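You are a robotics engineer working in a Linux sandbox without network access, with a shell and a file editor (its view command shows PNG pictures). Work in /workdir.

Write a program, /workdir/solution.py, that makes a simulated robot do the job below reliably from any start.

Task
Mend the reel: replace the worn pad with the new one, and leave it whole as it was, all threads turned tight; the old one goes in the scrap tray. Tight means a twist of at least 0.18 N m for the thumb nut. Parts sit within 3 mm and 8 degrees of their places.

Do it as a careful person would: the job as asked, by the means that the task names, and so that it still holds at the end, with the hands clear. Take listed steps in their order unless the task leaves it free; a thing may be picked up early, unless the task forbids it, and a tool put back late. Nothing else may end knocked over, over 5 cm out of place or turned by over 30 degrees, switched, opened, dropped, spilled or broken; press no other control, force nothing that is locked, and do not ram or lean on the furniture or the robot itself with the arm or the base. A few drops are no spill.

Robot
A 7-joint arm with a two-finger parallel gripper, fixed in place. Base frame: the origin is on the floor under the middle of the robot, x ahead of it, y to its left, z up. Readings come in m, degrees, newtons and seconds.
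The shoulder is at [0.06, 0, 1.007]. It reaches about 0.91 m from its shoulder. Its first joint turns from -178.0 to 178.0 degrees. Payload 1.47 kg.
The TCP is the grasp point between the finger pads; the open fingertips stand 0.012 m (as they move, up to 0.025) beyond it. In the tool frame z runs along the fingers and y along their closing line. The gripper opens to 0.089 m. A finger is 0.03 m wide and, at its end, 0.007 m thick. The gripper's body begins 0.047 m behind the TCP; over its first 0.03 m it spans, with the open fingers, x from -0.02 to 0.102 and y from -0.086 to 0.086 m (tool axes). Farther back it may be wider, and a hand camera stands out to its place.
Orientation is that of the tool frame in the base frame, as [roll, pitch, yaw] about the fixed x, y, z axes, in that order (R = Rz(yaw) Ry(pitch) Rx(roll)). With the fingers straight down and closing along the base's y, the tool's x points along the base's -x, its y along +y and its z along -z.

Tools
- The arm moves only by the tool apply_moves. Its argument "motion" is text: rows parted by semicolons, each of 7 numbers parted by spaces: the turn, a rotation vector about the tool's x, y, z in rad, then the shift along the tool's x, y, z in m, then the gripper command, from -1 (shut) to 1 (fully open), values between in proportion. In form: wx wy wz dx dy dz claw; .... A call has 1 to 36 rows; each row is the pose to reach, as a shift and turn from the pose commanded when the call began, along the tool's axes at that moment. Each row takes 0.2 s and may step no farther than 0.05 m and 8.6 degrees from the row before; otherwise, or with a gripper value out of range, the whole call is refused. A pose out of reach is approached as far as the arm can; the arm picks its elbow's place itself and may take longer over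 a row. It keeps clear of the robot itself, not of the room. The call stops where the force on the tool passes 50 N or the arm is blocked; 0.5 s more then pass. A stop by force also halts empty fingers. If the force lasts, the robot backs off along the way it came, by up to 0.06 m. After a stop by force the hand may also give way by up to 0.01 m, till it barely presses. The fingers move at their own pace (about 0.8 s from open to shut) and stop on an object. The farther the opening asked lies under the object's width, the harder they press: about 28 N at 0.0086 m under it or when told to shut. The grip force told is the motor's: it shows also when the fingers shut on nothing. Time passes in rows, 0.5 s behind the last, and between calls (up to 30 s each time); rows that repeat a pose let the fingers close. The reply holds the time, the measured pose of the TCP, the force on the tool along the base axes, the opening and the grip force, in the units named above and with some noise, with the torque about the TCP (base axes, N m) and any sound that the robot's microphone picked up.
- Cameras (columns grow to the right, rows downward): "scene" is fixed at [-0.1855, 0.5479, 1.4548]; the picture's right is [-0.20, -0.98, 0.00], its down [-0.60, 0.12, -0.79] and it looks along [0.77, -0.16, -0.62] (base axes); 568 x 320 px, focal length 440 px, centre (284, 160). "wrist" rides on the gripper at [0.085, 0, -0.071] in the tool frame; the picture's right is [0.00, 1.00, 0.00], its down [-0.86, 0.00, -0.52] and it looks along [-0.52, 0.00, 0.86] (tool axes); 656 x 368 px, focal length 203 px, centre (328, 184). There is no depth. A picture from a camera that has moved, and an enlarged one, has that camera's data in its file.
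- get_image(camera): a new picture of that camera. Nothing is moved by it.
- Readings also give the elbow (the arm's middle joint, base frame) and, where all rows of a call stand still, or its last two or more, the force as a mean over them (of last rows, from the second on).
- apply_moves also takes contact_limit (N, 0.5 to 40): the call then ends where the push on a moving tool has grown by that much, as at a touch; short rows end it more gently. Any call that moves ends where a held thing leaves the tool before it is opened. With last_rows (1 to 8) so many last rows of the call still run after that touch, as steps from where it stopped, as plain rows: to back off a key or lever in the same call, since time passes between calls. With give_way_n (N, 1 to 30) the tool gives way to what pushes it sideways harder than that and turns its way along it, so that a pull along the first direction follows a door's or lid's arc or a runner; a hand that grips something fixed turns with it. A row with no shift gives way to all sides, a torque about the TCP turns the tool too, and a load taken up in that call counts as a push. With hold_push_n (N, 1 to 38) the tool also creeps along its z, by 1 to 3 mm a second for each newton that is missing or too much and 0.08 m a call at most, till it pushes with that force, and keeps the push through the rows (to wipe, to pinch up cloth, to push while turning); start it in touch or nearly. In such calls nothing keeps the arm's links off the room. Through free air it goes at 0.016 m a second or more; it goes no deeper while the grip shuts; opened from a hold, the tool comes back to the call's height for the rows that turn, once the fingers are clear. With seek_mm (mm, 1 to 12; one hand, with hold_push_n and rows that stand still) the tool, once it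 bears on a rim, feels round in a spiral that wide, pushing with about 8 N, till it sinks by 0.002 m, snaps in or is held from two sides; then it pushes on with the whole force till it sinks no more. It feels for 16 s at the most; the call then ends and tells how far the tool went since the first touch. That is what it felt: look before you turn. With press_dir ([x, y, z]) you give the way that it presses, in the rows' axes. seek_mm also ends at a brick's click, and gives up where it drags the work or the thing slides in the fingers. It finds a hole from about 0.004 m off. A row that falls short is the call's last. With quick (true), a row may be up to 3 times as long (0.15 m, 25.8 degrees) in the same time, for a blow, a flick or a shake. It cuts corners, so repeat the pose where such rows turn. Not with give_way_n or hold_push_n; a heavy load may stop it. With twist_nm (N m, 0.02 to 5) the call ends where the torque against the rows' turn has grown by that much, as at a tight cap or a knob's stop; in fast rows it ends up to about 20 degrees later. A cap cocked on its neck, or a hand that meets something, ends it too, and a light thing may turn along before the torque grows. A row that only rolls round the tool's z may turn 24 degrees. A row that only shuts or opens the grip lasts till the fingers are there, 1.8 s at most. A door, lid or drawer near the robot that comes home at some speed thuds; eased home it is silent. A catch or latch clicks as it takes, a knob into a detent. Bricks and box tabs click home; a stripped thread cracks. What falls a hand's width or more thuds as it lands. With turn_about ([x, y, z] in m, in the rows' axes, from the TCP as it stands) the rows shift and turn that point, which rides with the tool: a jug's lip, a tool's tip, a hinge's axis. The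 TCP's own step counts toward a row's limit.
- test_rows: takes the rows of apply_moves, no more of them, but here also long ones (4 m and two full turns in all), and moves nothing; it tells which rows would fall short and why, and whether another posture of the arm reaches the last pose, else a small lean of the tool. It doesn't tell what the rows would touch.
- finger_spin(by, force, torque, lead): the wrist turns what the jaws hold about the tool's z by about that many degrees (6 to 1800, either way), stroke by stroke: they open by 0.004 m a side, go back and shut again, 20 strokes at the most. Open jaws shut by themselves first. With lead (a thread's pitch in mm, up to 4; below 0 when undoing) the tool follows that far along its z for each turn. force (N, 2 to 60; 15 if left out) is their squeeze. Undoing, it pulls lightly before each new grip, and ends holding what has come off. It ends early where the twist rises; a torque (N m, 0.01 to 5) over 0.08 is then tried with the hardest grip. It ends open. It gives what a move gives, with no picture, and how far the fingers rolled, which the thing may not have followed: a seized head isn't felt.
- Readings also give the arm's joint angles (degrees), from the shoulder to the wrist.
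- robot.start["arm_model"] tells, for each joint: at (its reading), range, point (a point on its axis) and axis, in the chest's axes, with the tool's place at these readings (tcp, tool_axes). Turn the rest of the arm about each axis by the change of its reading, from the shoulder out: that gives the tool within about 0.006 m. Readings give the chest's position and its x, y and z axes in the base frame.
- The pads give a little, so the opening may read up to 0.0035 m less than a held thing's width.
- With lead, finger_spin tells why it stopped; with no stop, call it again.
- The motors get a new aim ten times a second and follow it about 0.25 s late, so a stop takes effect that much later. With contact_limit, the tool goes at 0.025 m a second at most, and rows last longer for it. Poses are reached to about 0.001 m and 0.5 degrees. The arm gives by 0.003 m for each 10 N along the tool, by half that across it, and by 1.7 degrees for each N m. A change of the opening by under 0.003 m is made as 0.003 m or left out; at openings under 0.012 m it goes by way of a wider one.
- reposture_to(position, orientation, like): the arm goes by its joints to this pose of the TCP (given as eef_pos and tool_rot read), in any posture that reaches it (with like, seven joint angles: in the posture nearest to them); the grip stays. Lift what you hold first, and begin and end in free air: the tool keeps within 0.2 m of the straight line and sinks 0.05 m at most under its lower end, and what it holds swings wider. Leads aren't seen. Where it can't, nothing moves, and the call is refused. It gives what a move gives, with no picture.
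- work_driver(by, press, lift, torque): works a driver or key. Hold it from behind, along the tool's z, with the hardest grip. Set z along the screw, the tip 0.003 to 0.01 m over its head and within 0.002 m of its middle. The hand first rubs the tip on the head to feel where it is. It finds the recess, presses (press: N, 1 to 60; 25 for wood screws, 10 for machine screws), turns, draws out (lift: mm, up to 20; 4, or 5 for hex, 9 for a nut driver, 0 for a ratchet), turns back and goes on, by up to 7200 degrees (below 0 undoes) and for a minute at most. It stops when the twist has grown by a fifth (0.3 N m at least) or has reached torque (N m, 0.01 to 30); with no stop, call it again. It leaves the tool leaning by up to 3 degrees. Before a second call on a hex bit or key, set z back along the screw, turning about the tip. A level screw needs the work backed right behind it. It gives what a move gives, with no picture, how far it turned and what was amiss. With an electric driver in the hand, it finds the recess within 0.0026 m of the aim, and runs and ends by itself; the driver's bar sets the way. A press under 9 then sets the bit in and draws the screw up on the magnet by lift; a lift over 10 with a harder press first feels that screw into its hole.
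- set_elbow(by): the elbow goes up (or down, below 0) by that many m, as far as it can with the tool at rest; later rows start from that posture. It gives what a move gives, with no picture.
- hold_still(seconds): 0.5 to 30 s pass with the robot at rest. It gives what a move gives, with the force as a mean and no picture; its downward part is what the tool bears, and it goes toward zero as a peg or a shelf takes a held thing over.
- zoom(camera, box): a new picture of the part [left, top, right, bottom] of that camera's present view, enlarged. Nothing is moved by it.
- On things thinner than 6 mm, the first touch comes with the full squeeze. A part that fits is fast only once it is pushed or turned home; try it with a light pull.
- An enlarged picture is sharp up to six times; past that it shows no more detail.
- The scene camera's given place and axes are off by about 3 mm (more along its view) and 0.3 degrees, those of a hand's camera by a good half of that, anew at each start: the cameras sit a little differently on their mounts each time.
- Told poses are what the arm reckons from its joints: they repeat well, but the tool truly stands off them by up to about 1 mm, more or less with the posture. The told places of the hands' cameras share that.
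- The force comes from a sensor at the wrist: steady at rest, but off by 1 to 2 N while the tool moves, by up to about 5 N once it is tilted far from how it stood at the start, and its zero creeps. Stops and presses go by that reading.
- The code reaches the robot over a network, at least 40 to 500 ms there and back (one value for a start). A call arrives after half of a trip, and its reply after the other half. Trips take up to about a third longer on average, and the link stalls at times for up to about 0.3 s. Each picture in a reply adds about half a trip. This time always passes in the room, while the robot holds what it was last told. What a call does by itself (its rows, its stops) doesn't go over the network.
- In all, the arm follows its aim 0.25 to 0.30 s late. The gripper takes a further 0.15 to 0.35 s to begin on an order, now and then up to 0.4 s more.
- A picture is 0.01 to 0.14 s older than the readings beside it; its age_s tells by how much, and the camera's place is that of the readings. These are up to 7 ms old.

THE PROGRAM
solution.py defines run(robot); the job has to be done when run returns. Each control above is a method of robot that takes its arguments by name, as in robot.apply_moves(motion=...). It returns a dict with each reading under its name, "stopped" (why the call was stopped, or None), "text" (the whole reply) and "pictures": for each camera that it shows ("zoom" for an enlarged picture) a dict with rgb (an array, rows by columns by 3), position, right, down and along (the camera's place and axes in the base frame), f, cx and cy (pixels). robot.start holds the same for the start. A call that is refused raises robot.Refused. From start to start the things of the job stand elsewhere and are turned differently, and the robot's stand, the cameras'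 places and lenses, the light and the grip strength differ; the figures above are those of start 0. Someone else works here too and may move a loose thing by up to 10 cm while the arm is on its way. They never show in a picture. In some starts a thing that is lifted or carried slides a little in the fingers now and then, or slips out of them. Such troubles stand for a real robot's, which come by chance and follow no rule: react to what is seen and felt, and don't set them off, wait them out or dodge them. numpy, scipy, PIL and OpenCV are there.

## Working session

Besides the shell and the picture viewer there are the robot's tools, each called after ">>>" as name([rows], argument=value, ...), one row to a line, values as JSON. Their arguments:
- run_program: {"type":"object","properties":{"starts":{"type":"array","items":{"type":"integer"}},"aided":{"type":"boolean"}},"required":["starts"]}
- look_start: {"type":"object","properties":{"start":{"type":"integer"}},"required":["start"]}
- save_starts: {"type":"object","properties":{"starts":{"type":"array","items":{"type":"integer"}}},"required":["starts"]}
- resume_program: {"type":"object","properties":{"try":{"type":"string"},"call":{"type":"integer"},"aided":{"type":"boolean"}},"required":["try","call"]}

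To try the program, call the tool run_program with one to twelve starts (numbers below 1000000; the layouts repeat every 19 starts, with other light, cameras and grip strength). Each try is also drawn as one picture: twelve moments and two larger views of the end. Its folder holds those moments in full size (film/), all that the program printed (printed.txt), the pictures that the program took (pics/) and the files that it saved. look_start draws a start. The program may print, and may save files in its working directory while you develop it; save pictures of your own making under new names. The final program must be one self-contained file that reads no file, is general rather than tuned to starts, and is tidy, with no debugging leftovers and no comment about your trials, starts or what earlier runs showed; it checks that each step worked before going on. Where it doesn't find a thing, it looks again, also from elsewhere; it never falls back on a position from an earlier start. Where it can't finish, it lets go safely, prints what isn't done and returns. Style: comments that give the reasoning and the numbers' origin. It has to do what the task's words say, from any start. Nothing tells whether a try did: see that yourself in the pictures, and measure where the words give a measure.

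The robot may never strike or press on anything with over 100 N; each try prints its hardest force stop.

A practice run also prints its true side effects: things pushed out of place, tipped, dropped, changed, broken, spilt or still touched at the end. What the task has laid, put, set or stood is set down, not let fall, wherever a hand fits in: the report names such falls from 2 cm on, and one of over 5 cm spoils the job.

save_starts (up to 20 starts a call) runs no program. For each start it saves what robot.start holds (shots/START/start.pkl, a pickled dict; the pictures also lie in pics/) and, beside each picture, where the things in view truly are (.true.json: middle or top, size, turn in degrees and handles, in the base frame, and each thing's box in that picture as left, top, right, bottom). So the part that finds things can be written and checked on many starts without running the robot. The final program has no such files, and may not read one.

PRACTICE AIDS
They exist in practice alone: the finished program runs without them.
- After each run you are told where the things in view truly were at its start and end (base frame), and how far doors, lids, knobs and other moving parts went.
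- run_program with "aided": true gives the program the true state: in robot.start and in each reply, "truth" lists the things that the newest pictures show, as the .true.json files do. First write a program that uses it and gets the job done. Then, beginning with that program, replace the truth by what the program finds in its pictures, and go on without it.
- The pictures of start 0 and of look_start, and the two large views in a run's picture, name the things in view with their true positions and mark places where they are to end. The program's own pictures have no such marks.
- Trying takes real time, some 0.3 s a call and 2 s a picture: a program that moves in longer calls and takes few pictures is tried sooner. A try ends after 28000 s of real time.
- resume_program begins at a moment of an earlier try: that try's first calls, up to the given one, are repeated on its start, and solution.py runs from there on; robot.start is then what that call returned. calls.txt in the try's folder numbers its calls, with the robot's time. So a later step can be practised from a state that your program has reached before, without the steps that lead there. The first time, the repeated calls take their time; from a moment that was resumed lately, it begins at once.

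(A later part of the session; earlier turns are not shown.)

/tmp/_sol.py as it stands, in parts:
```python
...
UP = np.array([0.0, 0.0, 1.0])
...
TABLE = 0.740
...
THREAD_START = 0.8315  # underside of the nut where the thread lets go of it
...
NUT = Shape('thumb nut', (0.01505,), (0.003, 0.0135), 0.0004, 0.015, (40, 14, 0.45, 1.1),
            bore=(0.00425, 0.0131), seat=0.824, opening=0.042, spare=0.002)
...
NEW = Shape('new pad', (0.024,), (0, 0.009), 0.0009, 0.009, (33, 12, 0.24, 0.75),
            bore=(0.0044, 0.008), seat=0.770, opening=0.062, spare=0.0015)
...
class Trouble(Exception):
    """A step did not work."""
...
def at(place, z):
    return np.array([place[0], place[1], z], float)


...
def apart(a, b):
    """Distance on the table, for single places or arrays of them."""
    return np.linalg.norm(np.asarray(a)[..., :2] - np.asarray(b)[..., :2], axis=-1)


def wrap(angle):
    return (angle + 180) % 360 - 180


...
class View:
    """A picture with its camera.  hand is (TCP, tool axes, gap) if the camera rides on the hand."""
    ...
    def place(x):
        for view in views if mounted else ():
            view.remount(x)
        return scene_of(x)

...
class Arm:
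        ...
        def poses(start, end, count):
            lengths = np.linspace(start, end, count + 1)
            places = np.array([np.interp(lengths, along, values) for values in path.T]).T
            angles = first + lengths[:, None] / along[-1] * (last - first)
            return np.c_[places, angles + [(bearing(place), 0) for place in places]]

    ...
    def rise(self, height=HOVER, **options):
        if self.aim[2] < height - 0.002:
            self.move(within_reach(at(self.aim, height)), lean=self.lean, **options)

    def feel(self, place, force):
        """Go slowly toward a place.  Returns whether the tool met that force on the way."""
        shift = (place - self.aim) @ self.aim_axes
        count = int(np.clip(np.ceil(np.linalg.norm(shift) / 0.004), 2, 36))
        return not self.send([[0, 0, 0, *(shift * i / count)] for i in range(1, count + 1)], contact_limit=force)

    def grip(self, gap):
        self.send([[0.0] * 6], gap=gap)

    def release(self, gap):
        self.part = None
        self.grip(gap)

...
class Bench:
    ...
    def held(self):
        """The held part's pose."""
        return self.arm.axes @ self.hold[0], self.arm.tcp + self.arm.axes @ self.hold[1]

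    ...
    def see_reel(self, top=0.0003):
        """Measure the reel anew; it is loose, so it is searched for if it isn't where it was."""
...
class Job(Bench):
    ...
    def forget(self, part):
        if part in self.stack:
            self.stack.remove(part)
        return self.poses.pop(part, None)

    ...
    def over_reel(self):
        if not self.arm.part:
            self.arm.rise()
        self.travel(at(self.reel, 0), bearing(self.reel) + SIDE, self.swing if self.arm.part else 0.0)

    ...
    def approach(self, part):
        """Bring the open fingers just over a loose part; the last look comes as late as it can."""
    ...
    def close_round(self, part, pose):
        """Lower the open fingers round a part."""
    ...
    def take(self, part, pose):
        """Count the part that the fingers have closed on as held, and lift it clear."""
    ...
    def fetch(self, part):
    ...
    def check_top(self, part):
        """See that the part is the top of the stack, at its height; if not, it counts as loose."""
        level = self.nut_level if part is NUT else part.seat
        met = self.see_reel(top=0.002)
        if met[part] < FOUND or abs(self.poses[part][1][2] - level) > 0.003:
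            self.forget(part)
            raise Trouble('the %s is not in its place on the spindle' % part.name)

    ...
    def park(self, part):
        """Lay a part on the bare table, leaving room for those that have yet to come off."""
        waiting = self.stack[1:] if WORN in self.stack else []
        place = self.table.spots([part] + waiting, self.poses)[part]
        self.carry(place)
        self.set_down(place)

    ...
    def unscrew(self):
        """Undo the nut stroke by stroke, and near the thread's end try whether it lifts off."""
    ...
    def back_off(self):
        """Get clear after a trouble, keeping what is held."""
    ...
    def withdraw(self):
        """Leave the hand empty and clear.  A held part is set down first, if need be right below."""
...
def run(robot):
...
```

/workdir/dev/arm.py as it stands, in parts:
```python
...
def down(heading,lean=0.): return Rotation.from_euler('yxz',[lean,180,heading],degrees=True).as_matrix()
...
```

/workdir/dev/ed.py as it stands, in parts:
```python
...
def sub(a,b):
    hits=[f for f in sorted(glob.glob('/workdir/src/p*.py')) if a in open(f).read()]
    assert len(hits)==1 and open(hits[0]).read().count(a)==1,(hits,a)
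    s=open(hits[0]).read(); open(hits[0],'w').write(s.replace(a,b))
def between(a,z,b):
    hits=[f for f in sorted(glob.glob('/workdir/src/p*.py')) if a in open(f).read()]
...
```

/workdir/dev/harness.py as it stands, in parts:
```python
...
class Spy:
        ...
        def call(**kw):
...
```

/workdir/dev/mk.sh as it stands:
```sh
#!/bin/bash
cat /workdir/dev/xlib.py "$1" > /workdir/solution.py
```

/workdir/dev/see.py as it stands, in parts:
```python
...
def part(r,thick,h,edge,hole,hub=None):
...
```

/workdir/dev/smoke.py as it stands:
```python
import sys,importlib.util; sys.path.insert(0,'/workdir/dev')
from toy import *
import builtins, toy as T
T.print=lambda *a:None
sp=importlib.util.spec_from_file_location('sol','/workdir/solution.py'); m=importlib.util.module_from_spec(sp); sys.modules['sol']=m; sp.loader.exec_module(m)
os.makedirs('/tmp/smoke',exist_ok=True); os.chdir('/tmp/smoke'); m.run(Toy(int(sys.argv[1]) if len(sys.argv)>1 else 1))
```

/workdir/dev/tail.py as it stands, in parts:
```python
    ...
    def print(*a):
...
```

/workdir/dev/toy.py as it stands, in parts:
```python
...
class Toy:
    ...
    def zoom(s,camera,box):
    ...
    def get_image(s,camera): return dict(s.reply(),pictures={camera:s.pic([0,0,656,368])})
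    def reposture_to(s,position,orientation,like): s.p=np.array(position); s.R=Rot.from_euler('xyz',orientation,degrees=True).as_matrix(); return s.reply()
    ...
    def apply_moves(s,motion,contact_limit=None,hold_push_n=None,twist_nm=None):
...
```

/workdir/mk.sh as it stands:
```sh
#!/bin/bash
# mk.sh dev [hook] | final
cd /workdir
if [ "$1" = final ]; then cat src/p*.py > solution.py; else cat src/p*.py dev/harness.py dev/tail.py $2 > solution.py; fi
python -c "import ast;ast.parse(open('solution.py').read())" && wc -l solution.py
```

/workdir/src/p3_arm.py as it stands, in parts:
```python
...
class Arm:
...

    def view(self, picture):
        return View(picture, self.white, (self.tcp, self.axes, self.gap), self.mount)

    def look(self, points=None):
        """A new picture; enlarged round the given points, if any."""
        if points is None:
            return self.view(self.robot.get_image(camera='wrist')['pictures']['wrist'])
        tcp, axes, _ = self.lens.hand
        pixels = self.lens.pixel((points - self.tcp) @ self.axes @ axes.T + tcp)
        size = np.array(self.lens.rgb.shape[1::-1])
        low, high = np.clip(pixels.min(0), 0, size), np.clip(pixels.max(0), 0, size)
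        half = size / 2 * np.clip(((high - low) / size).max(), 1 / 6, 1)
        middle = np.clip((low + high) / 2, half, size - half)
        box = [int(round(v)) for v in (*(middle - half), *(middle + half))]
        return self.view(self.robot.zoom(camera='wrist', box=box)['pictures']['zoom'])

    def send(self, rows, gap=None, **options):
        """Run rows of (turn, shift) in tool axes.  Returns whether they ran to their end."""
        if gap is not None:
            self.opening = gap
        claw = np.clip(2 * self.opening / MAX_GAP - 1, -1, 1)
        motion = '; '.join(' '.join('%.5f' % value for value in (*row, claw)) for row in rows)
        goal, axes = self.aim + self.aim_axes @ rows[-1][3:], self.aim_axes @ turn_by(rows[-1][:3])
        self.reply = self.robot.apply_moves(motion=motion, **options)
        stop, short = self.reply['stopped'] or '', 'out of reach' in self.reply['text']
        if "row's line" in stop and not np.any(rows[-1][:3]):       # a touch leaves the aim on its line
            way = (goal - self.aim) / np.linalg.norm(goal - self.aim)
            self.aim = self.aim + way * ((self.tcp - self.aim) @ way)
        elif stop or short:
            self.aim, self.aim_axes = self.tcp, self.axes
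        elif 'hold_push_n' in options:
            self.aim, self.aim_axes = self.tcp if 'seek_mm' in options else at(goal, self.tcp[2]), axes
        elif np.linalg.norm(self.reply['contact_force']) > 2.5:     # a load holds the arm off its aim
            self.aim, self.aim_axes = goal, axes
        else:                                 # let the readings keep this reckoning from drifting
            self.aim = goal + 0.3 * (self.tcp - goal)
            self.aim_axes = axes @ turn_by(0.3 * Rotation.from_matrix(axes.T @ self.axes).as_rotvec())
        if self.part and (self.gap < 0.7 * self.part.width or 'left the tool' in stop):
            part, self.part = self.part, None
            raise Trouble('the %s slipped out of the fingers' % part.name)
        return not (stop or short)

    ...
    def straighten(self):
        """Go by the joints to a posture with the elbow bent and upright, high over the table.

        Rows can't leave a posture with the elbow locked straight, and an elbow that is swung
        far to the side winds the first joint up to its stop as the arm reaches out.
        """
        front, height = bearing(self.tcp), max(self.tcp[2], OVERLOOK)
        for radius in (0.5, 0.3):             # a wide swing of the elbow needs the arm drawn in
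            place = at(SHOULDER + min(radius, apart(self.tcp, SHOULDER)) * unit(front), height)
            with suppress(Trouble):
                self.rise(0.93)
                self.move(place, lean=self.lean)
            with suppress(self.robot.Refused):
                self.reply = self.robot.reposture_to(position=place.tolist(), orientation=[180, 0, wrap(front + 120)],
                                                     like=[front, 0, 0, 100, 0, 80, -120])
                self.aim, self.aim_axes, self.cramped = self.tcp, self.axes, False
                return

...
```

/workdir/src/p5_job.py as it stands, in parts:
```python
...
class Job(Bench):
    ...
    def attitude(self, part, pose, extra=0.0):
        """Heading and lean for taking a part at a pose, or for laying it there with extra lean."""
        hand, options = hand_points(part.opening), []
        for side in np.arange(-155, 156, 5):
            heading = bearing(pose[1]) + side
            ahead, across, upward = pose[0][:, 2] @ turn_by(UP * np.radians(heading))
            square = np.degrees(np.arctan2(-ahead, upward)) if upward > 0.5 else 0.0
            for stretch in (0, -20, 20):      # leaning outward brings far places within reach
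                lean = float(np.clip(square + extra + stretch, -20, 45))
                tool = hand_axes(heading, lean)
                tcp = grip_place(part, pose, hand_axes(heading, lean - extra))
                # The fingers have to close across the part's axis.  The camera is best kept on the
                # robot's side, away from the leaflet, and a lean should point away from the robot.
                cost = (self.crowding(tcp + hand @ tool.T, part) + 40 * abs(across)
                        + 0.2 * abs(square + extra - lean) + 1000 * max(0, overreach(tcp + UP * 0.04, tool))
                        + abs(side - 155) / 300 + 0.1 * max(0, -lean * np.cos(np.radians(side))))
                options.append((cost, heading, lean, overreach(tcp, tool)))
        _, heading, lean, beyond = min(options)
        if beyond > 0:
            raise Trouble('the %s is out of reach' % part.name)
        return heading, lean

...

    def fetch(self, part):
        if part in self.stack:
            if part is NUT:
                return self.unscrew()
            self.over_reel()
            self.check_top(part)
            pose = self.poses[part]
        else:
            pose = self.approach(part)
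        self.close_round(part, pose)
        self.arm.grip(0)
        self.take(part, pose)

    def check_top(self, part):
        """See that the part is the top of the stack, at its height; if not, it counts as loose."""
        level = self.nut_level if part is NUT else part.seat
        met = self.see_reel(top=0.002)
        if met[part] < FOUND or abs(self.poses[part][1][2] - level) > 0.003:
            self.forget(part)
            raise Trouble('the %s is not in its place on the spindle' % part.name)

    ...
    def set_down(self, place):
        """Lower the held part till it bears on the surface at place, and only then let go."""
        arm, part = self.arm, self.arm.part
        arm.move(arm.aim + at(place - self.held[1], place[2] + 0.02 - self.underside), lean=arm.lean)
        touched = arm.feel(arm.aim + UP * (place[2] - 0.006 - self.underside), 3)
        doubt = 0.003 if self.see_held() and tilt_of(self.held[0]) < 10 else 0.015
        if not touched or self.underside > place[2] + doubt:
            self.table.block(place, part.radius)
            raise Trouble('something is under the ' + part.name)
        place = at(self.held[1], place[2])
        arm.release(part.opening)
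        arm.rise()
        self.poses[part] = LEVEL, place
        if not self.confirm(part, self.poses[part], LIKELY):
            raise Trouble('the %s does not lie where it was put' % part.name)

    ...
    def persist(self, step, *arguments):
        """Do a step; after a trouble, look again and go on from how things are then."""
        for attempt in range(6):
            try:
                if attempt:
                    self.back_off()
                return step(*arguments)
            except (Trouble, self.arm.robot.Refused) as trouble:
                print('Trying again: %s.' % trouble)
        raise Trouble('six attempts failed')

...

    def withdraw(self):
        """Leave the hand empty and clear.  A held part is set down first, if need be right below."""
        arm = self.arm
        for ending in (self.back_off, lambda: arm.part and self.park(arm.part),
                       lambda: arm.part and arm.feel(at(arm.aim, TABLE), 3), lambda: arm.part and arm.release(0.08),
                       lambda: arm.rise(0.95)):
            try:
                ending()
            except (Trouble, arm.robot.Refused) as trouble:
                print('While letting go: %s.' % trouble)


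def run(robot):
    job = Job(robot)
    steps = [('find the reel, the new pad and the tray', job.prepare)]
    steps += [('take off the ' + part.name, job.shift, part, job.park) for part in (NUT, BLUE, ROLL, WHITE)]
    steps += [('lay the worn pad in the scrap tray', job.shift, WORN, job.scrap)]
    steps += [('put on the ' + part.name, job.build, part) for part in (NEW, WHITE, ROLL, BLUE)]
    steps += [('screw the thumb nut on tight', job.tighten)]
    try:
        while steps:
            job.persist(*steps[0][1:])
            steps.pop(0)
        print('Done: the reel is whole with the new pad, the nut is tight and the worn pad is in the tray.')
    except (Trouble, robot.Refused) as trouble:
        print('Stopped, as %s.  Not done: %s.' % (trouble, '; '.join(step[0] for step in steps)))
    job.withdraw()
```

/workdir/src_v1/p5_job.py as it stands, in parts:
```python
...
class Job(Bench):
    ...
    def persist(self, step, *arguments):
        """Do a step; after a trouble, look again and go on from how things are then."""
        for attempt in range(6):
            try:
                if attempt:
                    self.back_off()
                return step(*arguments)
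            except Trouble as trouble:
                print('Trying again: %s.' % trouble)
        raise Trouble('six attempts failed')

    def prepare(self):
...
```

View /workdir/m1.png

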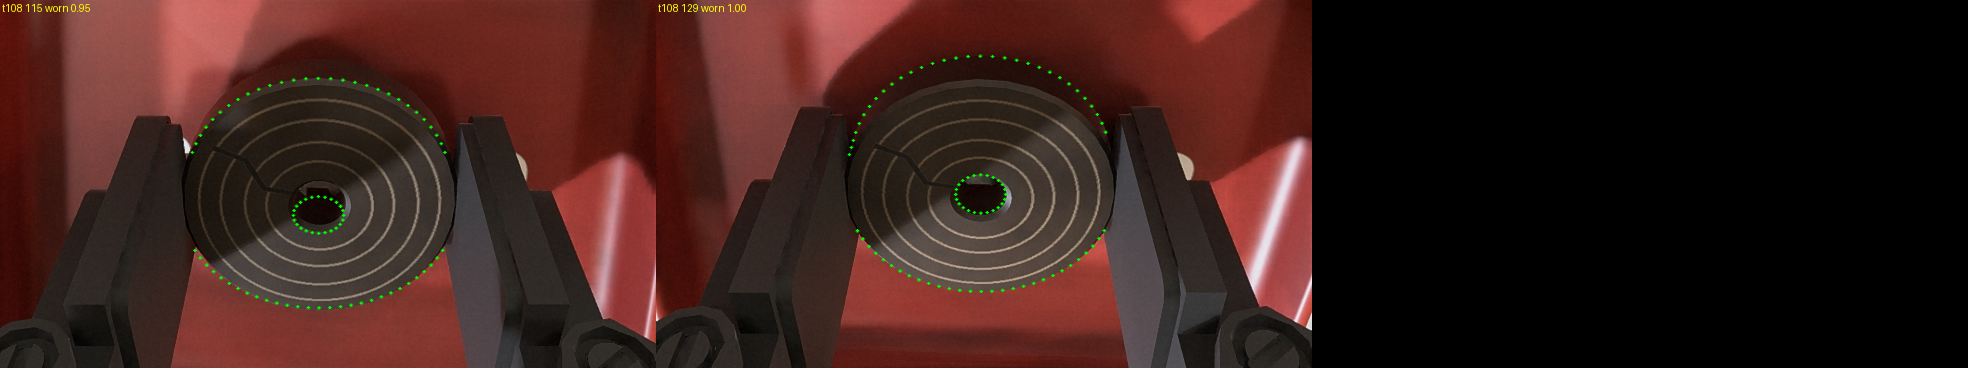

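View /workdir/runs/016_start108/film.png

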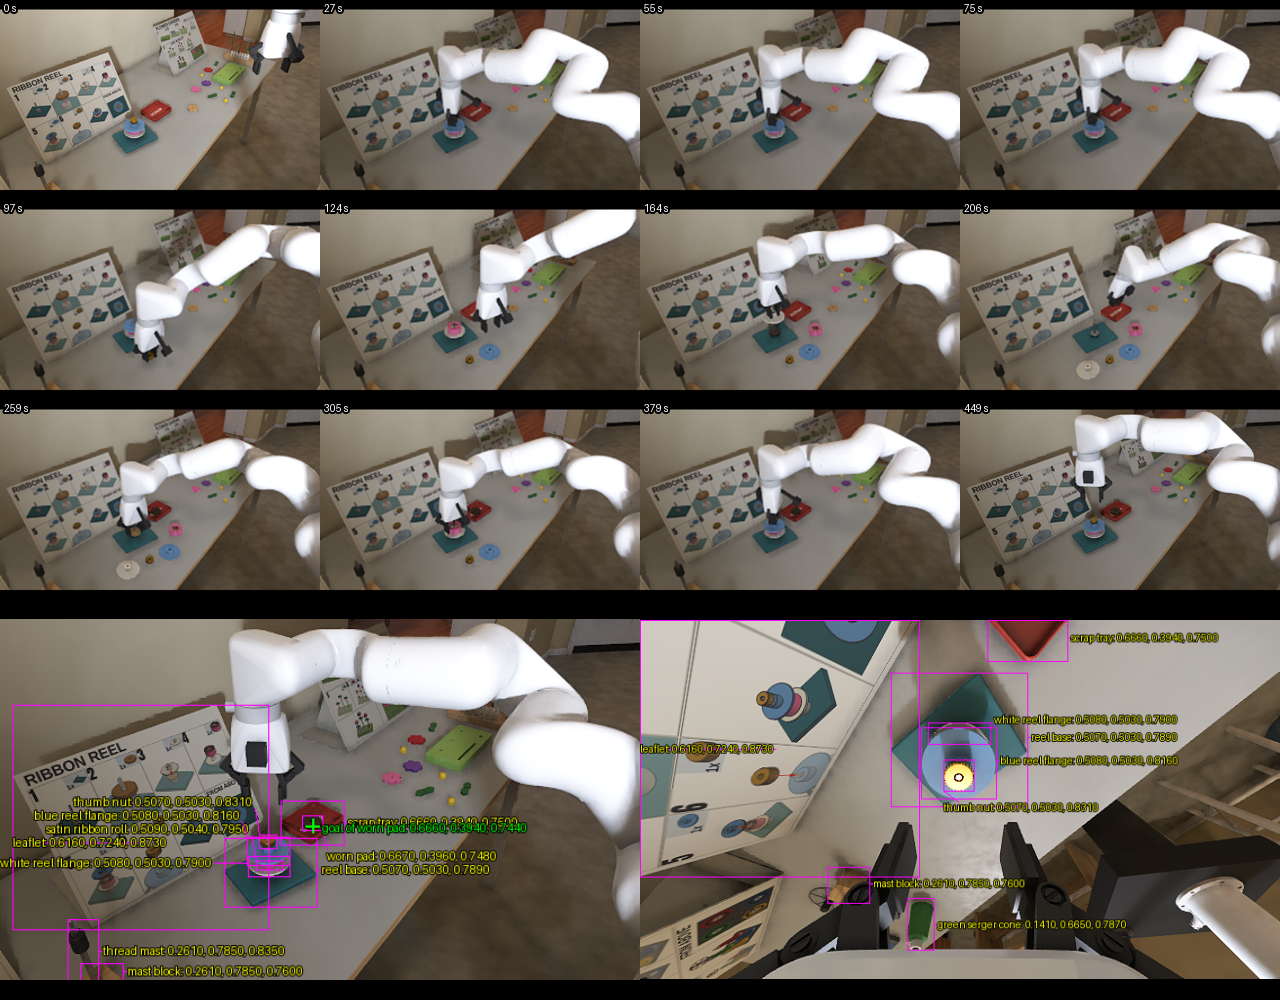

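```bash
cd /workdir && cat dev/ed.py && ls dev && cat dev/hook_cramp.py && cp -r src src_v2 && python - <<'E'
import sys; sys.path.insert(0,'dev')
from ed import *
sub("""            for stretch in (0, -20, 20):      # leaning outward brings far places within reach""",
    """            for stretch in (0, -10, 10, -20, 20):       # leaning outward brings far places within reach""")
sub("""        touched = arm.feel(arm.aim + UP * (place[2] - 0.006 - self.underside), 3)
        doubt =""",
"""        # A tilted part swings level between the fingers before it bears, so its middle has to get down.
        touched = arm.feel(arm.aim + UP * (place[2] - 0.006 - self.held[1][2]), 3)
        doubt =""")
between("    def fetch(self, part):","    def check_top(self, part):",
'''    def fetch(self, part):
        """Pick a part up from the stack or from wherever it lies."""
        if part not in self.stack:
            pose = self.approach(part)
            if part is NUT and apart(pose[1], self.reel) < 0.003 and pose[1][2] < THREAD_START + 0.001:
                self.stack.append(NUT)        # it may be on its thread, so it is not to be pulled
                self.nut_level = pose[1][2]
                return self.unscrew()
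        elif part is NUT:
            return self.unscrew()
        else:
            self.over_reel()
            self.check_top(part)
            pose = self.poses[part]
        self.close_round(part, pose)
        self.arm.grip(0)
        self.take(part, pose)

''')
sub('''    def view(self, picture):
        return View(''','''    def call(self, control, **arguments):
        try:
            return getattr(self.robot, control)(**arguments)
        except self.robot.Refused as refusal:
            raise Trouble('the robot refused a call (%s)' % refusal) from refusal

    def view(self, picture):
        return View(''')
sub("self.robot.get_image(camera='wrist')","self.call('get_image', camera='wrist')")
sub("self.robot.zoom(camera='wrist', box=box)","self.call('zoom', camera='wrist', box=box)")
sub("self.robot.apply_moves(motion=motion, **options)","self.call('apply_moves', motion=motion, **options)")
sub("""            with suppress(self.robot.Refused):
                self.reply = self.robot.reposture_to(position=place.tolist(), orientation=[180, 0, wrap(front + 120)],
                                                     like=[front, 0, 0, 100, 0, 80, -120])""",
"""            with suppress(Trouble):
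                self.reply = self.call('reposture_to', position=place.tolist(), orientation=[180, 0, wrap(front + 120)],
                                       like=[front, 0, 0, 100, 0, 80, -120])""")
sub("""            except (Trouble, self.arm.robot.Refused) as trouble:
                print('Trying again""","""            except Trouble as trouble:
                print('Trying again""")
between("    def withdraw(self):","def run(robot):",
'''    def withdraw(self):
        """Leave the hand empty and clear.  A held part is parked, or else set down right below."""
        arm = self.arm
        with suppress(Trouble):
            self.back_off()
            if arm.part:
                self.park(arm.part)
        with suppress(Trouble):
            if arm.part:
                arm.feel(at(arm.aim, TABLE), 3)
                arm.release(arm.part.opening)
        with suppress(Trouble):
            arm.rise(0.95)                    # the fingertips end 0.09 over the nut


''')
sub("""    except (Trouble, robot.Refused) as trouble:
        print('Stopped, as %s.  Not done: %s.' % (trouble, '; '.join(step[0] for step in steps)))
    job.withdraw()""","""    except Trouble as trouble:
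        print('Stopped, as %s.  Not done: %s.' % (trouble, '; '.join(step[0] for step in steps)))
    finally:
        job.withdraw()""")
E
diff -r src_v2 src; awk 'length>120 {print FILENAME": "FNR": "length}' src/*.py
```

```text
import glob
def sub(a,b):
    hits=[f for f in sorted(glob.glob('/workdir/src/p*.py')) if a in open(f).read()]
    assert len(hits)==1 and open(hits[0]).read().count(a)==1,(hits,a)
    s=open(hits[0]).read(); open(hits[0],'w').write(s.replace(a,b))
def between(a,z,b):
    hits=[f for f in sorted(glob.glob('/workdir/src/p*.py')) if a in open(f).read()]
    assert len(hits)==1 and open(hits[0]).read().count(a)==1,(hits,a)
    s=open(hits[0]).read(); i=s.index(a); j=s.index(z,i+len(a)) if z else len(s); open(hits[0],'w').write(s[:i]+b+s[j:])
arm.py
ba.pkl
ba.py
e1.py
e2.py
e3.py
e4.py
e5.py
e6.py
e7.py
ed.py
fake.py
free.py
harness.py
hook_break.py
hook_cramp.py
hook_tq.py
lib.py
logs.py
mk.sh
mont.py
plan.py
rect.py
see.py
show.py
smoke.py
stat.py
tail.py
toy.py
tune.py
viz.py
xlib.py

def HOOK(job,spy):
    if abs(spy.start['eef_pos'][1]-0.014)<0.001:     # practice: meet the joint stop on purpose
        st=job.arm.straighten; n=[0]
        def skip():
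            n[0]+=1
            if n[0]>1: st()
        job.arm.straighten=skip
diff -r src_v2/p3_arm.py src/p3_arm.py
51a52,57
>     def call(self, control, **arguments):
>         try:
>             return getattr(self.robot, control)(**arguments)
>         except self.robot.Refused as refusal:
>             raise Trouble('the robot refused a call (%s)' % refusal) from refusal
> 
58c64
<             return self.view(self.robot.get_image(camera='wrist')['pictures']['wrist'])
---
>             return self.view(self.call('get_image', camera='wrist')['pictures']['wrist'])
66c72
<         return self.view(self.robot.zoom(camera='wrist', box=box)['pictures']['zoom'])
---
>         return self.view(self.call('zoom', camera='wrist', box=box)['pictures']['zoom'])
75c81
<         self.reply = self.robot.apply_moves(motion=motion, **options)
---
>         self.reply = self.call('apply_moves', motion=motion, **options)
133,135c139,141
<             with suppress(self.robot.Refused):
<                 self.reply = self.robot.reposture_to(position=place.tolist(), orientation=[180, 0, wrap(front + 120)],
<                                                      like=[front, 0, 0, 100, 0, 80, -120])
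---
>             with suppress(Trouble):
>                 self.reply = self.call('reposture_to', position=place.tolist(), orientation=[180, 0, wrap(front + 120)],
>                                        like=[front, 0, 0, 100, 0, 80, -120])
diff -r src_v2/p5_job.py src/p5_job.py
53c53
<             for stretch in (0, -20, 20):      # leaning outward brings far places within reach
---
>             for stretch in (0, -10, 10, -20, 20):       # leaning outward brings far places within reach
184,185c184,189
<         if part in self.stack:
<             if part is NUT:
---
>         """Pick a part up from the stack or from wherever it lies."""
>         if part not in self.stack:
>             pose = self.approach(part)
>             if part is NUT and apart(pose[1], self.reel) < 0.003 and pose[1][2] < THREAD_START + 0.001:
>                 self.stack.append(NUT)        # it may be on its thread, so it is not to be pulled
>                 self.nut_level = pose[1][2]
186a191,193
>         elif part is NUT:
>             return self.unscrew()
>         else:
190,191d196
<         else:
<             pose = self.approach(part)
215c220,221
<         touched = arm.feel(arm.aim + UP * (place[2] - 0.006 - self.underside), 3)
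---
>         # A tilted part swings level between the fingers before it bears, so its middle has to get down.
>         touched = arm.feel(arm.aim + UP * (place[2] - 0.006 - self.held[1][2]), 3)
395c401
<             except (Trouble, self.arm.robot.Refused) as trouble:
---
>             except Trouble as trouble:
406c412
<         """Leave the hand empty and clear.  A held part is set down first, if need be right below."""
---
>         """Leave the hand empty and clear.  A held part is parked, or else set down right below."""
408,414c414,423
<         for ending in (self.back_off, lambda: arm.part and self.park(arm.part),
<                        lambda: arm.part and arm.feel(at(arm.aim, TABLE), 3), lambda: arm.part and arm.release(0.08),
<                        lambda: arm.rise(0.95)):
<             try:
<                 ending()
<             except (Trouble, arm.robot.Refused) as trouble:
<                 print('While letting go: %s.' % trouble)
---
>         with suppress(Trouble):
>             self.back_off()
>             if arm.part:
>                 self.park(arm.part)
>         with suppress(Trouble):
>             if arm.part:
>                 arm.feel(at(arm.aim, TABLE), 3)
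>                 arm.release(arm.part.opening)
>         with suppress(Trouble):
>             arm.rise(0.95)                    # the fingertips end 0.09 over the nut
429c438
<     except (Trouble, robot.Refused) as trouble:
---
>     except Trouble as trouble:
431c440,441
<     job.withdraw()
---
>     finally:
>         job.withdraw()
```

```bash
cd /workdir && cat dev/hook_break.py; cat > dev/hook_miss.py <<'E'

def HOOK(job,spy):
    # practice: make the check of the stack's top fail wrongly now and then
    real=job.check_top; count={}
    def check(part):
        key=(part.name,NEW in job.stack); count[key]=count.get(key,0)+1
        if (key,count[key]) in [(('thumb nut',False),3),(('ribbon roll',False),1),(('white flange',True),1),(('thumb nut',True),5)]:
            job.see_reel(top=0.002); job.forget(part); raise Trouble('FAKE miss of the '+part.name)
        real(part)
    job.check_top=check
E
./mk.sh dev dev/hook_miss.py && python dev/smoke.py | tail -12
```

```text
def HOOK(job,spy):
    tighten=job.tighten
    def measured():
        tighten(); arm=job.arm; spy.log('BREAKAWAY')
        job.reach_nut(-SIDE+45*round((arm.heading-bearing(job.reel)+SIDE)/45)+((arm.heading-bearing(job.reel)+SIDE+22.5)%45-22.5)); arm.grip(0)
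        if arm.heading-bearing(job.reel)>110: arm.turn(90,gap=NUT.opening); arm.grip(0)
        T=[]
        for _ in range(14):
            arm.turn(-1.5); arm.send([[0.0]*6]*3); T.append(round(-arm.reply['ft_torque'][2],2))
        _print('undo twists',T); arm.release(NUT.opening); arm.rise()
    job.tighten=measured
1403 solution.py
t=36 n=28 Trying again: FAKE miss of the thumb nut.
t=126 n=83 Trying again: FAKE miss of the ribbon roll.
t=242 n=168 Trying again: FAKE miss of the white flange.
t=372 n=256 Trying again: FAKE miss of the thumb nut.
t=512 n=327 Done: the reel is whole with the new pad, the nut is tight and the worn pad is in the tray.
real min 1
```

>>> run_program(starts=[108,89,93,85], aided=true)

```text
start 108: the program ran to its end; ended at 76 s after 46 calls; force stops 0; side effects: none; picture: runs/017_start108/film.png
truly, at the start (base frame, m): reel base middle [0.507, 0.503, 0.789], turned -63.0 degrees; new pad middle [0.669, 0.216, 0.744], turned -130.0 degrees; white reel flange middle [0.507, 0.503, 0.79], turned -63.0 degrees; satin ribbon roll middle [0.507, 0.503, 0.795], turned -63.0 degrees; blue reel flange middle [0.507, 0.503, 0.816], turned -63.0 degrees; thumb nut middle [0.507, 0.503, 0.831], turned -63.0 degrees; scrap tray top [0.666, 0.394, 0.744], turned -50.0 degrees
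truly, at the end (base frame, m): reel base middle [0.507, 0.503, 0.789], turned -63.0 degrees; new pad middle [0.669, 0.216, 0.744], turned -130.0 degrees; white reel flange middle [0.507, 0.503, 0.79], turned -63.0 degrees; satin ribbon roll middle [0.507, 0.503, 0.795], turned -63.0 degrees; blue reel flange middle [0.507, 0.503, 0.816], turned -64.0 degrees; thumb nut middle [0.507, 0.503, 0.834], turned -158.0 degrees; scrap tray top [0.666, 0.394, 0.744], turned -50.0 degrees; leaflet middle [0.616, 0.724, 0.873], turned -53.0 degrees; scrap tray middle [0.666, 0.394, 0.75], turned -50.0 degrees; thread mast middle [0.261, 0.785, 0.835], turned -135.0 degrees; mast block middle [0.261, 0.785, 0.76], turned -45.0 degrees; green serger cone middle [0.141, 0.665, 0.787], turned -135.0 degrees
t=46 n=26 Trying again: FAKE miss of the thumb nut.
t=66 n=38 Trying again: the thumb nut caught on something.
t=67 n=39 Trying again: the thumb nut caught on something.
t=68 n=40 Trying again: the thumb nut caught on something.
t=70 n=41 Trying again: the thumb nut caught on something.
t=71 n=42 Trying again: the thumb nut caught on something.
t=71 n=42 Stopped, as six attempts failed.  Not done: take off the thumb nut; take off the blue flange; take off the ribbon roll; take off the white flange; lay the worn pad in the scrap tray; put on the new pad; put on the white flange; put on the ribbon roll; put on the blue flange; screw the thumb nut on tight.
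real min 5

start 89: the program ran to its end; ended at 74 s after 47 calls; force stops 0; side effects: none; picture: runs/017_start89/film.png
truly, at the start (base frame, m): reel base middle [0.507, 0.503, 0.789], turned -63.0 degrees; new pad middle [0.669, 0.216, 0.744], turned -130.0 degrees; white reel flange middle [0.507, 0.503, 0.79], turned -63.0 degrees; satin ribbon roll middle [0.507, 0.503, 0.795], turned -63.0 degrees; blue reel flange middle [0.507, 0.503, 0.816], turned -63.0 degrees; thumb nut middle [0.507, 0.503, 0.831], turned -63.0 degrees; scrap tray top [0.666, 0.394, 0.744], turned -50.0 degrees
truly, at the end (base frame, m): reel base middle [0.507, 0.503, 0.789], turned -63.0 degrees; new pad middle [0.669, 0.216, 0.744], turned -130.0 degrees; white reel flange middle [0.507, 0.503, 0.79], turned -63.0 degrees; satin ribbon roll middle [0.507, 0.503, 0.795], turned -63.0 degrees; blue reel flange middle [0.507, 0.503, 0.816], turned -63.0 degrees; thumb nut middle [0.507, 0.503, 0.833], turned -177.0 degrees; scrap tray top [0.666, 0.394, 0.744], turned -50.0 degrees; leaflet middle [0.616, 0.724, 0.873], turned -53.0 degrees; scrap tray middle [0.666, 0.394, 0.75], turned -50.0 degrees; thread mast middle [0.261, 0.785, 0.835], turned -135.0 degrees; mast block middle [0.261, 0.785, 0.76], turned -45.0 degrees; green serger cone middle [0.141, 0.665, 0.787], turned -135.0 degrees
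t=41 n=26 Trying again: FAKE miss of the thumb nut.
t=64 n=39 Trying again: the thumb nut caught on something.
t=65 n=40 Trying again: the thumb nut caught on something.
t=66 n=41 Trying again: the thumb nut caught on something.
t=68 n=42 Trying again: the thumb nut caught on something.
t=69 n=43 Trying again: the thumb nut caught on something.
t=69 n=43 Stopped, as six attempts failed.  Not done: take off the thumb nut; take off the blue flange; take off the ribbon roll; take off the white flange; lay the worn pad in the scrap tray; put on the new pad; put on the white flange; put on the ribbon roll; put on the blue flange; screw the thumb nut on tight.
real min 5

start 93: the program ran to its end; ended at 519 s after 299 calls; force stops 0; side effects: none; picture: runs/017_start93/film.png
truly, at the start (base frame, m): reel base middle [0.414, 0.596, 0.789], turned 25.0 degrees; new pad middle [0.342, 0.423, 0.744], turned 21.0 degrees; white reel flange middle [0.414, 0.596, 0.79], turned 25.0 degrees; satin ribbon roll middle [0.414, 0.596, 0.795], turned 25.0 degrees; blue reel flange middle [0.414, 0.596, 0.816], turned 25.0 degrees; thumb nut middle [0.414, 0.596, 0.831], turned 25.0 degrees; scrap tray top [0.587, 0.469, 0.744], turned -32.0 degrees
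truly, at the end (base frame, m): reel base middle [0.414, 0.595, 0.789], turned 25.0 degrees; white reel flange middle [0.414, 0.595, 0.79], turned 25.0 degrees; satin ribbon roll middle [0.414, 0.595, 0.795], turned 23.0 degrees; blue reel flange middle [0.414, 0.595, 0.816], turned 24.0 degrees; thumb nut middle [0.414, 0.595, 0.833], turned -121.0 degrees; worn pad middle [0.586, 0.469, 0.748], turned -112.0 degrees; scrap tray top [0.587, 0.469, 0.744], turned -32.0 degrees; scrap tray middle [0.587, 0.469, 0.75], turned -32.0 degrees; leaflet middle [0.626, 0.803, 0.873], turned -51.0 degrees; thread mast middle [0.155, 0.891, 0.835], turned -135.0 degrees; mast block middle [0.155, 0.891, 0.76], turned -45.0 degrees
t=46 n=25 Trying again: FAKE miss of the thumb nut.
t=174 n=89 Trying again: FAKE miss of the ribbon roll.
t=324 n=180 Trying again: FAKE miss of the white flange.
t=494 n=279 Trying again: FAKE miss of the thumb nut.
t=509 n=291 Trying again: the thumb nut caught on something.
t=511 n=292 Trying again: the thumb nut caught on something.
t=512 n=293 Trying again: the thumb nut caught on something.
t=513 n=294 Trying again: the thumb nut caught on something.
t=514 n=295 Trying again: the thumb nut caught on something.
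t=514 n=295 Stopped, as six attempts failed.  Not done: screw the thumb nut on tight.
real min 38

start 85: the program ran to its end; ended at 576 s after 332 calls; force stops 0; side effects: none; picture: runs/017_start85/film.png
truly, at the start (base frame, m): reel base middle [0.236, 0.422, 0.789], turned -107.0 degrees; new pad middle [0.469, 0.107, 0.744], turned 97.0 degrees; white reel flange middle [0.236, 0.422, 0.79], turned -107.0 degrees; satin ribbon roll middle [0.236, 0.422, 0.795], turned -107.0 degrees; blue reel flange middle [0.236, 0.422, 0.816], turned -107.0 degrees; thumb nut middle [0.236, 0.422, 0.831], turned -107.0 degrees; scrap tray top [0.474, 0.294, 0.744], turned 2.0 degrees; flower center middle [0.527, 0.004, 0.748], turned -135.0 degrees; leaf pair middle [0.583, 0.053, 0.744], turned -70.0 degrees; scrap tray middle [0.474, 0.294, 0.75], turned 2.0 degrees; leaf pair middle [0.58, -0.056, 0.744], turned -35.0 degrees
truly, at the end (base frame, m): reel base middle [0.235, 0.421, 0.789], turned -107.0 degrees; white reel flange middle [0.235, 0.421, 0.79], turned -110.0 degrees; blue reel flange middle [0.235, 0.42, 0.816], turned -111.0 degrees; thumb nut middle [0.235, 0.421, 0.831], turned -124.0 degrees; worn pad middle [0.473, 0.294, 0.748], turned 143.0 degrees; scrap tray top [0.474, 0.294, 0.744], turned 2.0 degrees; scrap tray middle [0.474, 0.294, 0.75], turned 2.0 degrees; leaflet middle [0.518, 0.651, 0.873], turned -49.0 degrees; green serger cone middle [-0.035, 0.629, 0.787], turned -135.0 degrees; mast block middle [0.085, 0.75, 0.76], turned -45.0 degrees
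t=45 n=26 Trying again: FAKE miss of the thumb nut.
t=156 n=87 Trying again: FAKE miss of the ribbon roll.
t=284 n=172 Trying again: FAKE miss of the white flange.
t=425 n=257 Trying again: FAKE miss of the thumb nut.
t=573 n=330 Done: the reel is whole with the new pad, the nut is tight and the worn pad is in the tray.
real min 49
```

```bash
cd /workdir && awk -v a=25 -v b=40 '$1 ~ /^[0-9]+$/ {p=($1>=a && $1<=b)} p' runs/017_start108/log.txt | cut -c1-170 | grep -v "^    [a-z]"; echo; awk -v a=279 -v b=291 '$1 ~ /^[0-9]+$/ {p=($1>=a && $1<=b)} p' runs/017_start93/log.txt | cut -c1-170| grep -v "^    [a-z]" | grep -v mv
```

```text
25 [14s] mv15  t 45.6 [0.5076, 0.5018, 0.8533] [179.8, -0.1, -109.4] F [0.0, -0.2, 0.0] T [0.02, 0.0, 0.01] gap 0.042 0.0 J [68, 53, -36, 65, 30, 71, 144]  
26 zoom 
      fit fetch>unscrew>reach_nut>see_reel>fit_reel reel 1.00 white 0.90 blue 1.00 thumb 0.99 | thumb nut [0.5074, 0.5024, 0.8269] tilt 0.0 reel [0.5074, 0.5024] yaw 117.
PRINT Trying again: FAKE miss of the thumb nut.
27 [3s] mv1  t 47.4 [0.5076, 0.502, 0.8533] [179.8, -0.1, -109.1] F [-0.2, -0.3, -0.1] T [0.05, -0.02, -0.01] gap 0.054 0.0 J [68, 53, -35, 65, 29, 71, 144]  
28 [2s] mv1  t 48.5 [0.5071, 0.5024, 0.8859] [-179.8, 0.0, -109.1] F [0.1, 0.0, -0.1] T [-0.01, 0.01, 0.0] gap 0.054 0.0 J [68, 51, -36, 62, 28, 74, 145]  
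29 [2s] mv1  t 49.5 [0.5078, 0.5023, 0.915] [-179.8, 0.0, -109.1] F [-0.1, -0.3, -0.3] T [0.04, -0.01, 0.01] gap 0.054 0.1 J [67, 50, -36, 58, 27, 79, 146]  
30 get_image 
      fit fetch>approach>whereabouts>candidates>recognise reel 0.98 spindle 0.43 white 0.83 blue 0.97 | blue flange [0.5075, 0.5025, 0.808] tilt 0.0 reel [0.5074, 0.5024]
      fit fetch>approach>whereabouts>candidates>recognise reel 0.98 spindle 0.43 white 0.83 blue 0.97 | blue flange [0.5075, 0.5025, 0.808] tilt 0.0 reel [0.5074, 0.5024]
      fit fetch>approach>whereabouts>candidates>recognise reel 0.98 spindle 0.43 white 0.83 blue 0.97 | blue flange [0.5075, 0.5025, 0.808] tilt 0.0 reel [0.5074, 0.5024]
      fit fetch>approach>whereabouts>candidates>recognise reel 0.98 spindle 0.43 white 0.83 blue 0.97 | blue flange [0.5075, 0.5025, 0.808] tilt 0.0 reel [0.5074, 0.5024]
      fit fetch>approach>whereabouts>candidates>recognise reel 0.98 spindle 0.43 white 0.83 blue 0.97 | blue flange [0.5075, 0.5025, 0.808] tilt 0.0 reel [0.5074, 0.5024]
      fit fetch>approach>whereabouts>candidates>recognise thumb 0.91 reel 0.98 white 0.83 blue 0.97 | blue flange [0.5075, 0.5025, 0.808] tilt 0.0 reel [0.5074, 0.5024] y
      fit fetch>approach>whereabouts>candidates>recognise thumb 0.89 reel 0.98 white 0.83 blue 0.97 | blue flange [0.5075, 0.5025, 0.808] tilt 0.0 reel [0.5074, 0.5024] y
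      fit fetch>approach>whereabouts>candidates>recognise thumb 0.59 reel 0.98 white 0.83 blue 0.97 | blue flange [0.5075, 0.5025, 0.808] tilt 0.0 reel [0.5074, 0.5024] y
      fit fetch>approach>whereabouts>candidates>recognise thumb 0.78 reel 0.98 spindle 0.40 white 0.83 blue 0.97 | blue flange [0.5075, 0.5025, 0.808] tilt 0.0 reel [0.50
31 [10s] mv21  t 55.8 [0.5107, 0.5107, 0.8846] [180.0, 1.6, 43.5] F [-0.3, -0.1, 0.0] T [0.01, -0.05, 0.0] gap 0.054 0.1 J [55, 52, -13, 54, 10, 77, 1]  
32 zoom 
      fit fetch>approach>confirm>recognise thumb 0.66 reel 1.00 spindle 0.33 white 0.57 blue 0.94 | blue flange [0.5075, 0.5025, 0.808] tilt 0.0 reel [0.5074, 0.5024] yaw
33 [4s] mv2  t 58.1 [0.5021, 0.4967, 0.8742] [179.9, 6.9, 38.3] F [0.1, 0.3, -0.1] T [-0.05, 0.01, 0.0] gap 0.042 0.0 J [54, 55, -13, 50, 11, 83, 5]  
34 zoom 
      fit fetch>approach>confirm>recognise reel 0.87 spindle 0.40 blue 0.79 | blue flange [0.5075, 0.5025, 0.808] tilt 0.0 reel [0.5074, 0.5024] yaw 117.0
      fit fetch>approach>confirm>recognise reel 0.87 spindle 0.40 blue 0.79 | blue flange [0.5075, 0.5025, 0.808] tilt 0.0 reel [0.5074, 0.5024] yaw 117.0
      fit fetch>approach>confirm>recognise reel 0.87 spindle 0.40 blue 0.79 | blue flange [0.5075, 0.5025, 0.808] tilt 0.0 reel [0.5074, 0.5024] yaw 117.0
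      fit fetch>approach>confirm>recognise reel 0.87 spindle 0.40 blue 0.79 | blue flange [0.5075, 0.5025, 0.808] tilt 0.0 reel [0.5074, 0.5024] yaw 117.0
      fit fetch>approach>confirm>recognise reel 0.87 spindle 0.40 blue 0.79 | blue flange [0.5075, 0.5025, 0.808] tilt 0.0 reel [0.5074, 0.5024] yaw 117.0
      fit fetch>approach>confirm>recognise thumb 0.66 reel 0.87 spindle 0.40 blue 0.92 | blue flange [0.5075, 0.5025, 0.808] tilt 0.0 reel [0.5074, 0.5024] yaw 117.0
35 [5s] mv1  t 60.3 [0.5004, 0.4973, 0.8728] [179.9, 7.0, 38.3] F [-0.2, -0.2, -0.3] T [0.0, -0.02, 0.0] gap 0.042 0.0 J [54, 54, -13, 51, 11, 83, 6]  
36 [5s] mv8 {'contact_limit': 4} t 62.6 [0.5011, 0.4974, 0.8419] [179.9, 7.0, 38.3] F [-0.1, -0.2, -0.4] T [0.0, -0.01, 0.0] gap 0.042 0.0 J [54, 55, -12, 54, 11, 79, 5] 
37 [13s] mv1  t 64.7 [0.5011, 0.4974, 0.8422] [179.9, 7.0, 38.3] F [-0.2, -0.1, -0.3] T [0.01, -0.01, 0.0] gap 0.0291 27.2 J [54, 55, -12, 54, 11, 79, 5]  
38 [11s] mv10 {'contact_limit': 6} t 65.8 [0.501, 0.4973, 0.8423] [179.9, 7.0, 38.4] F [-0.5, 0.0, -0.5] T [-0.06, -0.03, 0.04] gap 0.0291 26.7 J [54, 55, -12, 54, 11, 79
PRINT Trying again: the thumb nut caught on something.
39 [9s] mv10 {'contact_limit': 6} t 67.0 [0.501, 0.4972, 0.8424] [179.9, 7.0, 38.4] F [-0.5, -0.1, -0.2] T [-0.03, -0.03, 0.03] gap 0.0291 27.0 J [54, 55, -12, 54, 11, 79
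PRINT Trying again: the thumb nut caught on something.
40 [10s] mv10 {'contact_limit': 6} t 68.2 [0.5008, 0.497, 0.8427] [179.9, 7.0, 38.4] F [-0.8, -0.6, -0.2] T [-0.06, -0.01, 0.03] gap 0.0291 26.7 J [54, 55, -12, 54, 11, 7
PRINT Trying again: the thumb nut caught on something.

279 zoom 
      fit tighten>screw_in>reach_nut>see_reel>fit_reel reel 1.00 white 0.87 blue 1.00 thumb 0.99 | thumb nut [0.4144, 0.5959, 0.8263] tilt 0.0 reel [0.4144, 0.5958] yaw 2
PRINT Trying again: FAKE miss of the thumb nut.
283 get_image 
      fit tighten>fetch>approach>whereabouts>candidates>recognise reel 1.00 spindle 0.27 white 0.80 blue 0.99 | blue flange [0.4146, 0.596, 0.808] tilt 0.0 reel [0.4144, 
      fit tighten>fetch>approach>whereabouts>candidates>recognise reel 1.00 spindle 0.27 white 0.80 blue 0.99 | blue flange [0.4146, 0.596, 0.808] tilt 0.0 reel [0.4144, 
      fit tighten>fetch>approach>whereabouts>candidates>recognise reel 1.00 spindle 0.27 white 0.80 blue 0.99 | blue flange [0.4146, 0.596, 0.808] tilt 0.0 reel [0.4144, 
      fit tighten>fetch>approach>whereabouts>candidates>recognise reel 1.00 spindle 0.27 white 0.80 blue 0.99 | blue flange [0.4146, 0.596, 0.808] tilt 0.0 reel [0.4144, 
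      fit tighten>fetch>approach>whereabouts>candidates>recognise reel 1.00 spindle 0.27 white 0.80 blue 0.99 | blue flange [0.4146, 0.596, 0.808] tilt 0.0 reel [0.4144, 
      fit tighten>fetch>approach>whereabouts>candidates>recognise thumb 0.84 reel 1.00 white 0.80 blue 0.99 | blue flange [0.4146, 0.596, 0.808] tilt 0.0 reel [0.4144, 0.
      fit tighten>fetch>approach>whereabouts>candidates>recognise thumb 0.83 reel 1.00 white 0.80 blue 0.99 | blue flange [0.4146, 0.596, 0.808] tilt 0.0 reel [0.4144, 0.
      fit tighten>fetch>approach>whereabouts>candidates>recognise thumb 0.84 reel 1.00 white 0.80 blue 0.99 | blue flange [0.4146, 0.596, 0.808] tilt 0.0 reel [0.4144, 0.
      fit tighten>fetch>approach>whereabouts>candidates>recognise thumb 0.82 reel 1.00 spindle 0.27 white 0.80 blue 0.99 | blue flange [0.4146, 0.596, 0.808] tilt 0.0 ree
285 zoom 
      fit tighten>fetch>approach>confirm>recognise thumb 0.86 reel 0.63 spindle 0.37 white 0.30 blue 1.00 | blue flange [0.4146, 0.596, 0.808] tilt 0.0 reel [0.4144, 0.59
287 zoom 
      fit tighten>fetch>approach>confirm>recognise thumb 0.66 reel 0.57 spindle 0.33 blue 1.00 | blue flange [0.4146, 0.596, 0.808] tilt 0.0 reel [0.4144, 0.5958] yaw 25.
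PRINT Trying again: the thumb nut caught on something.
```

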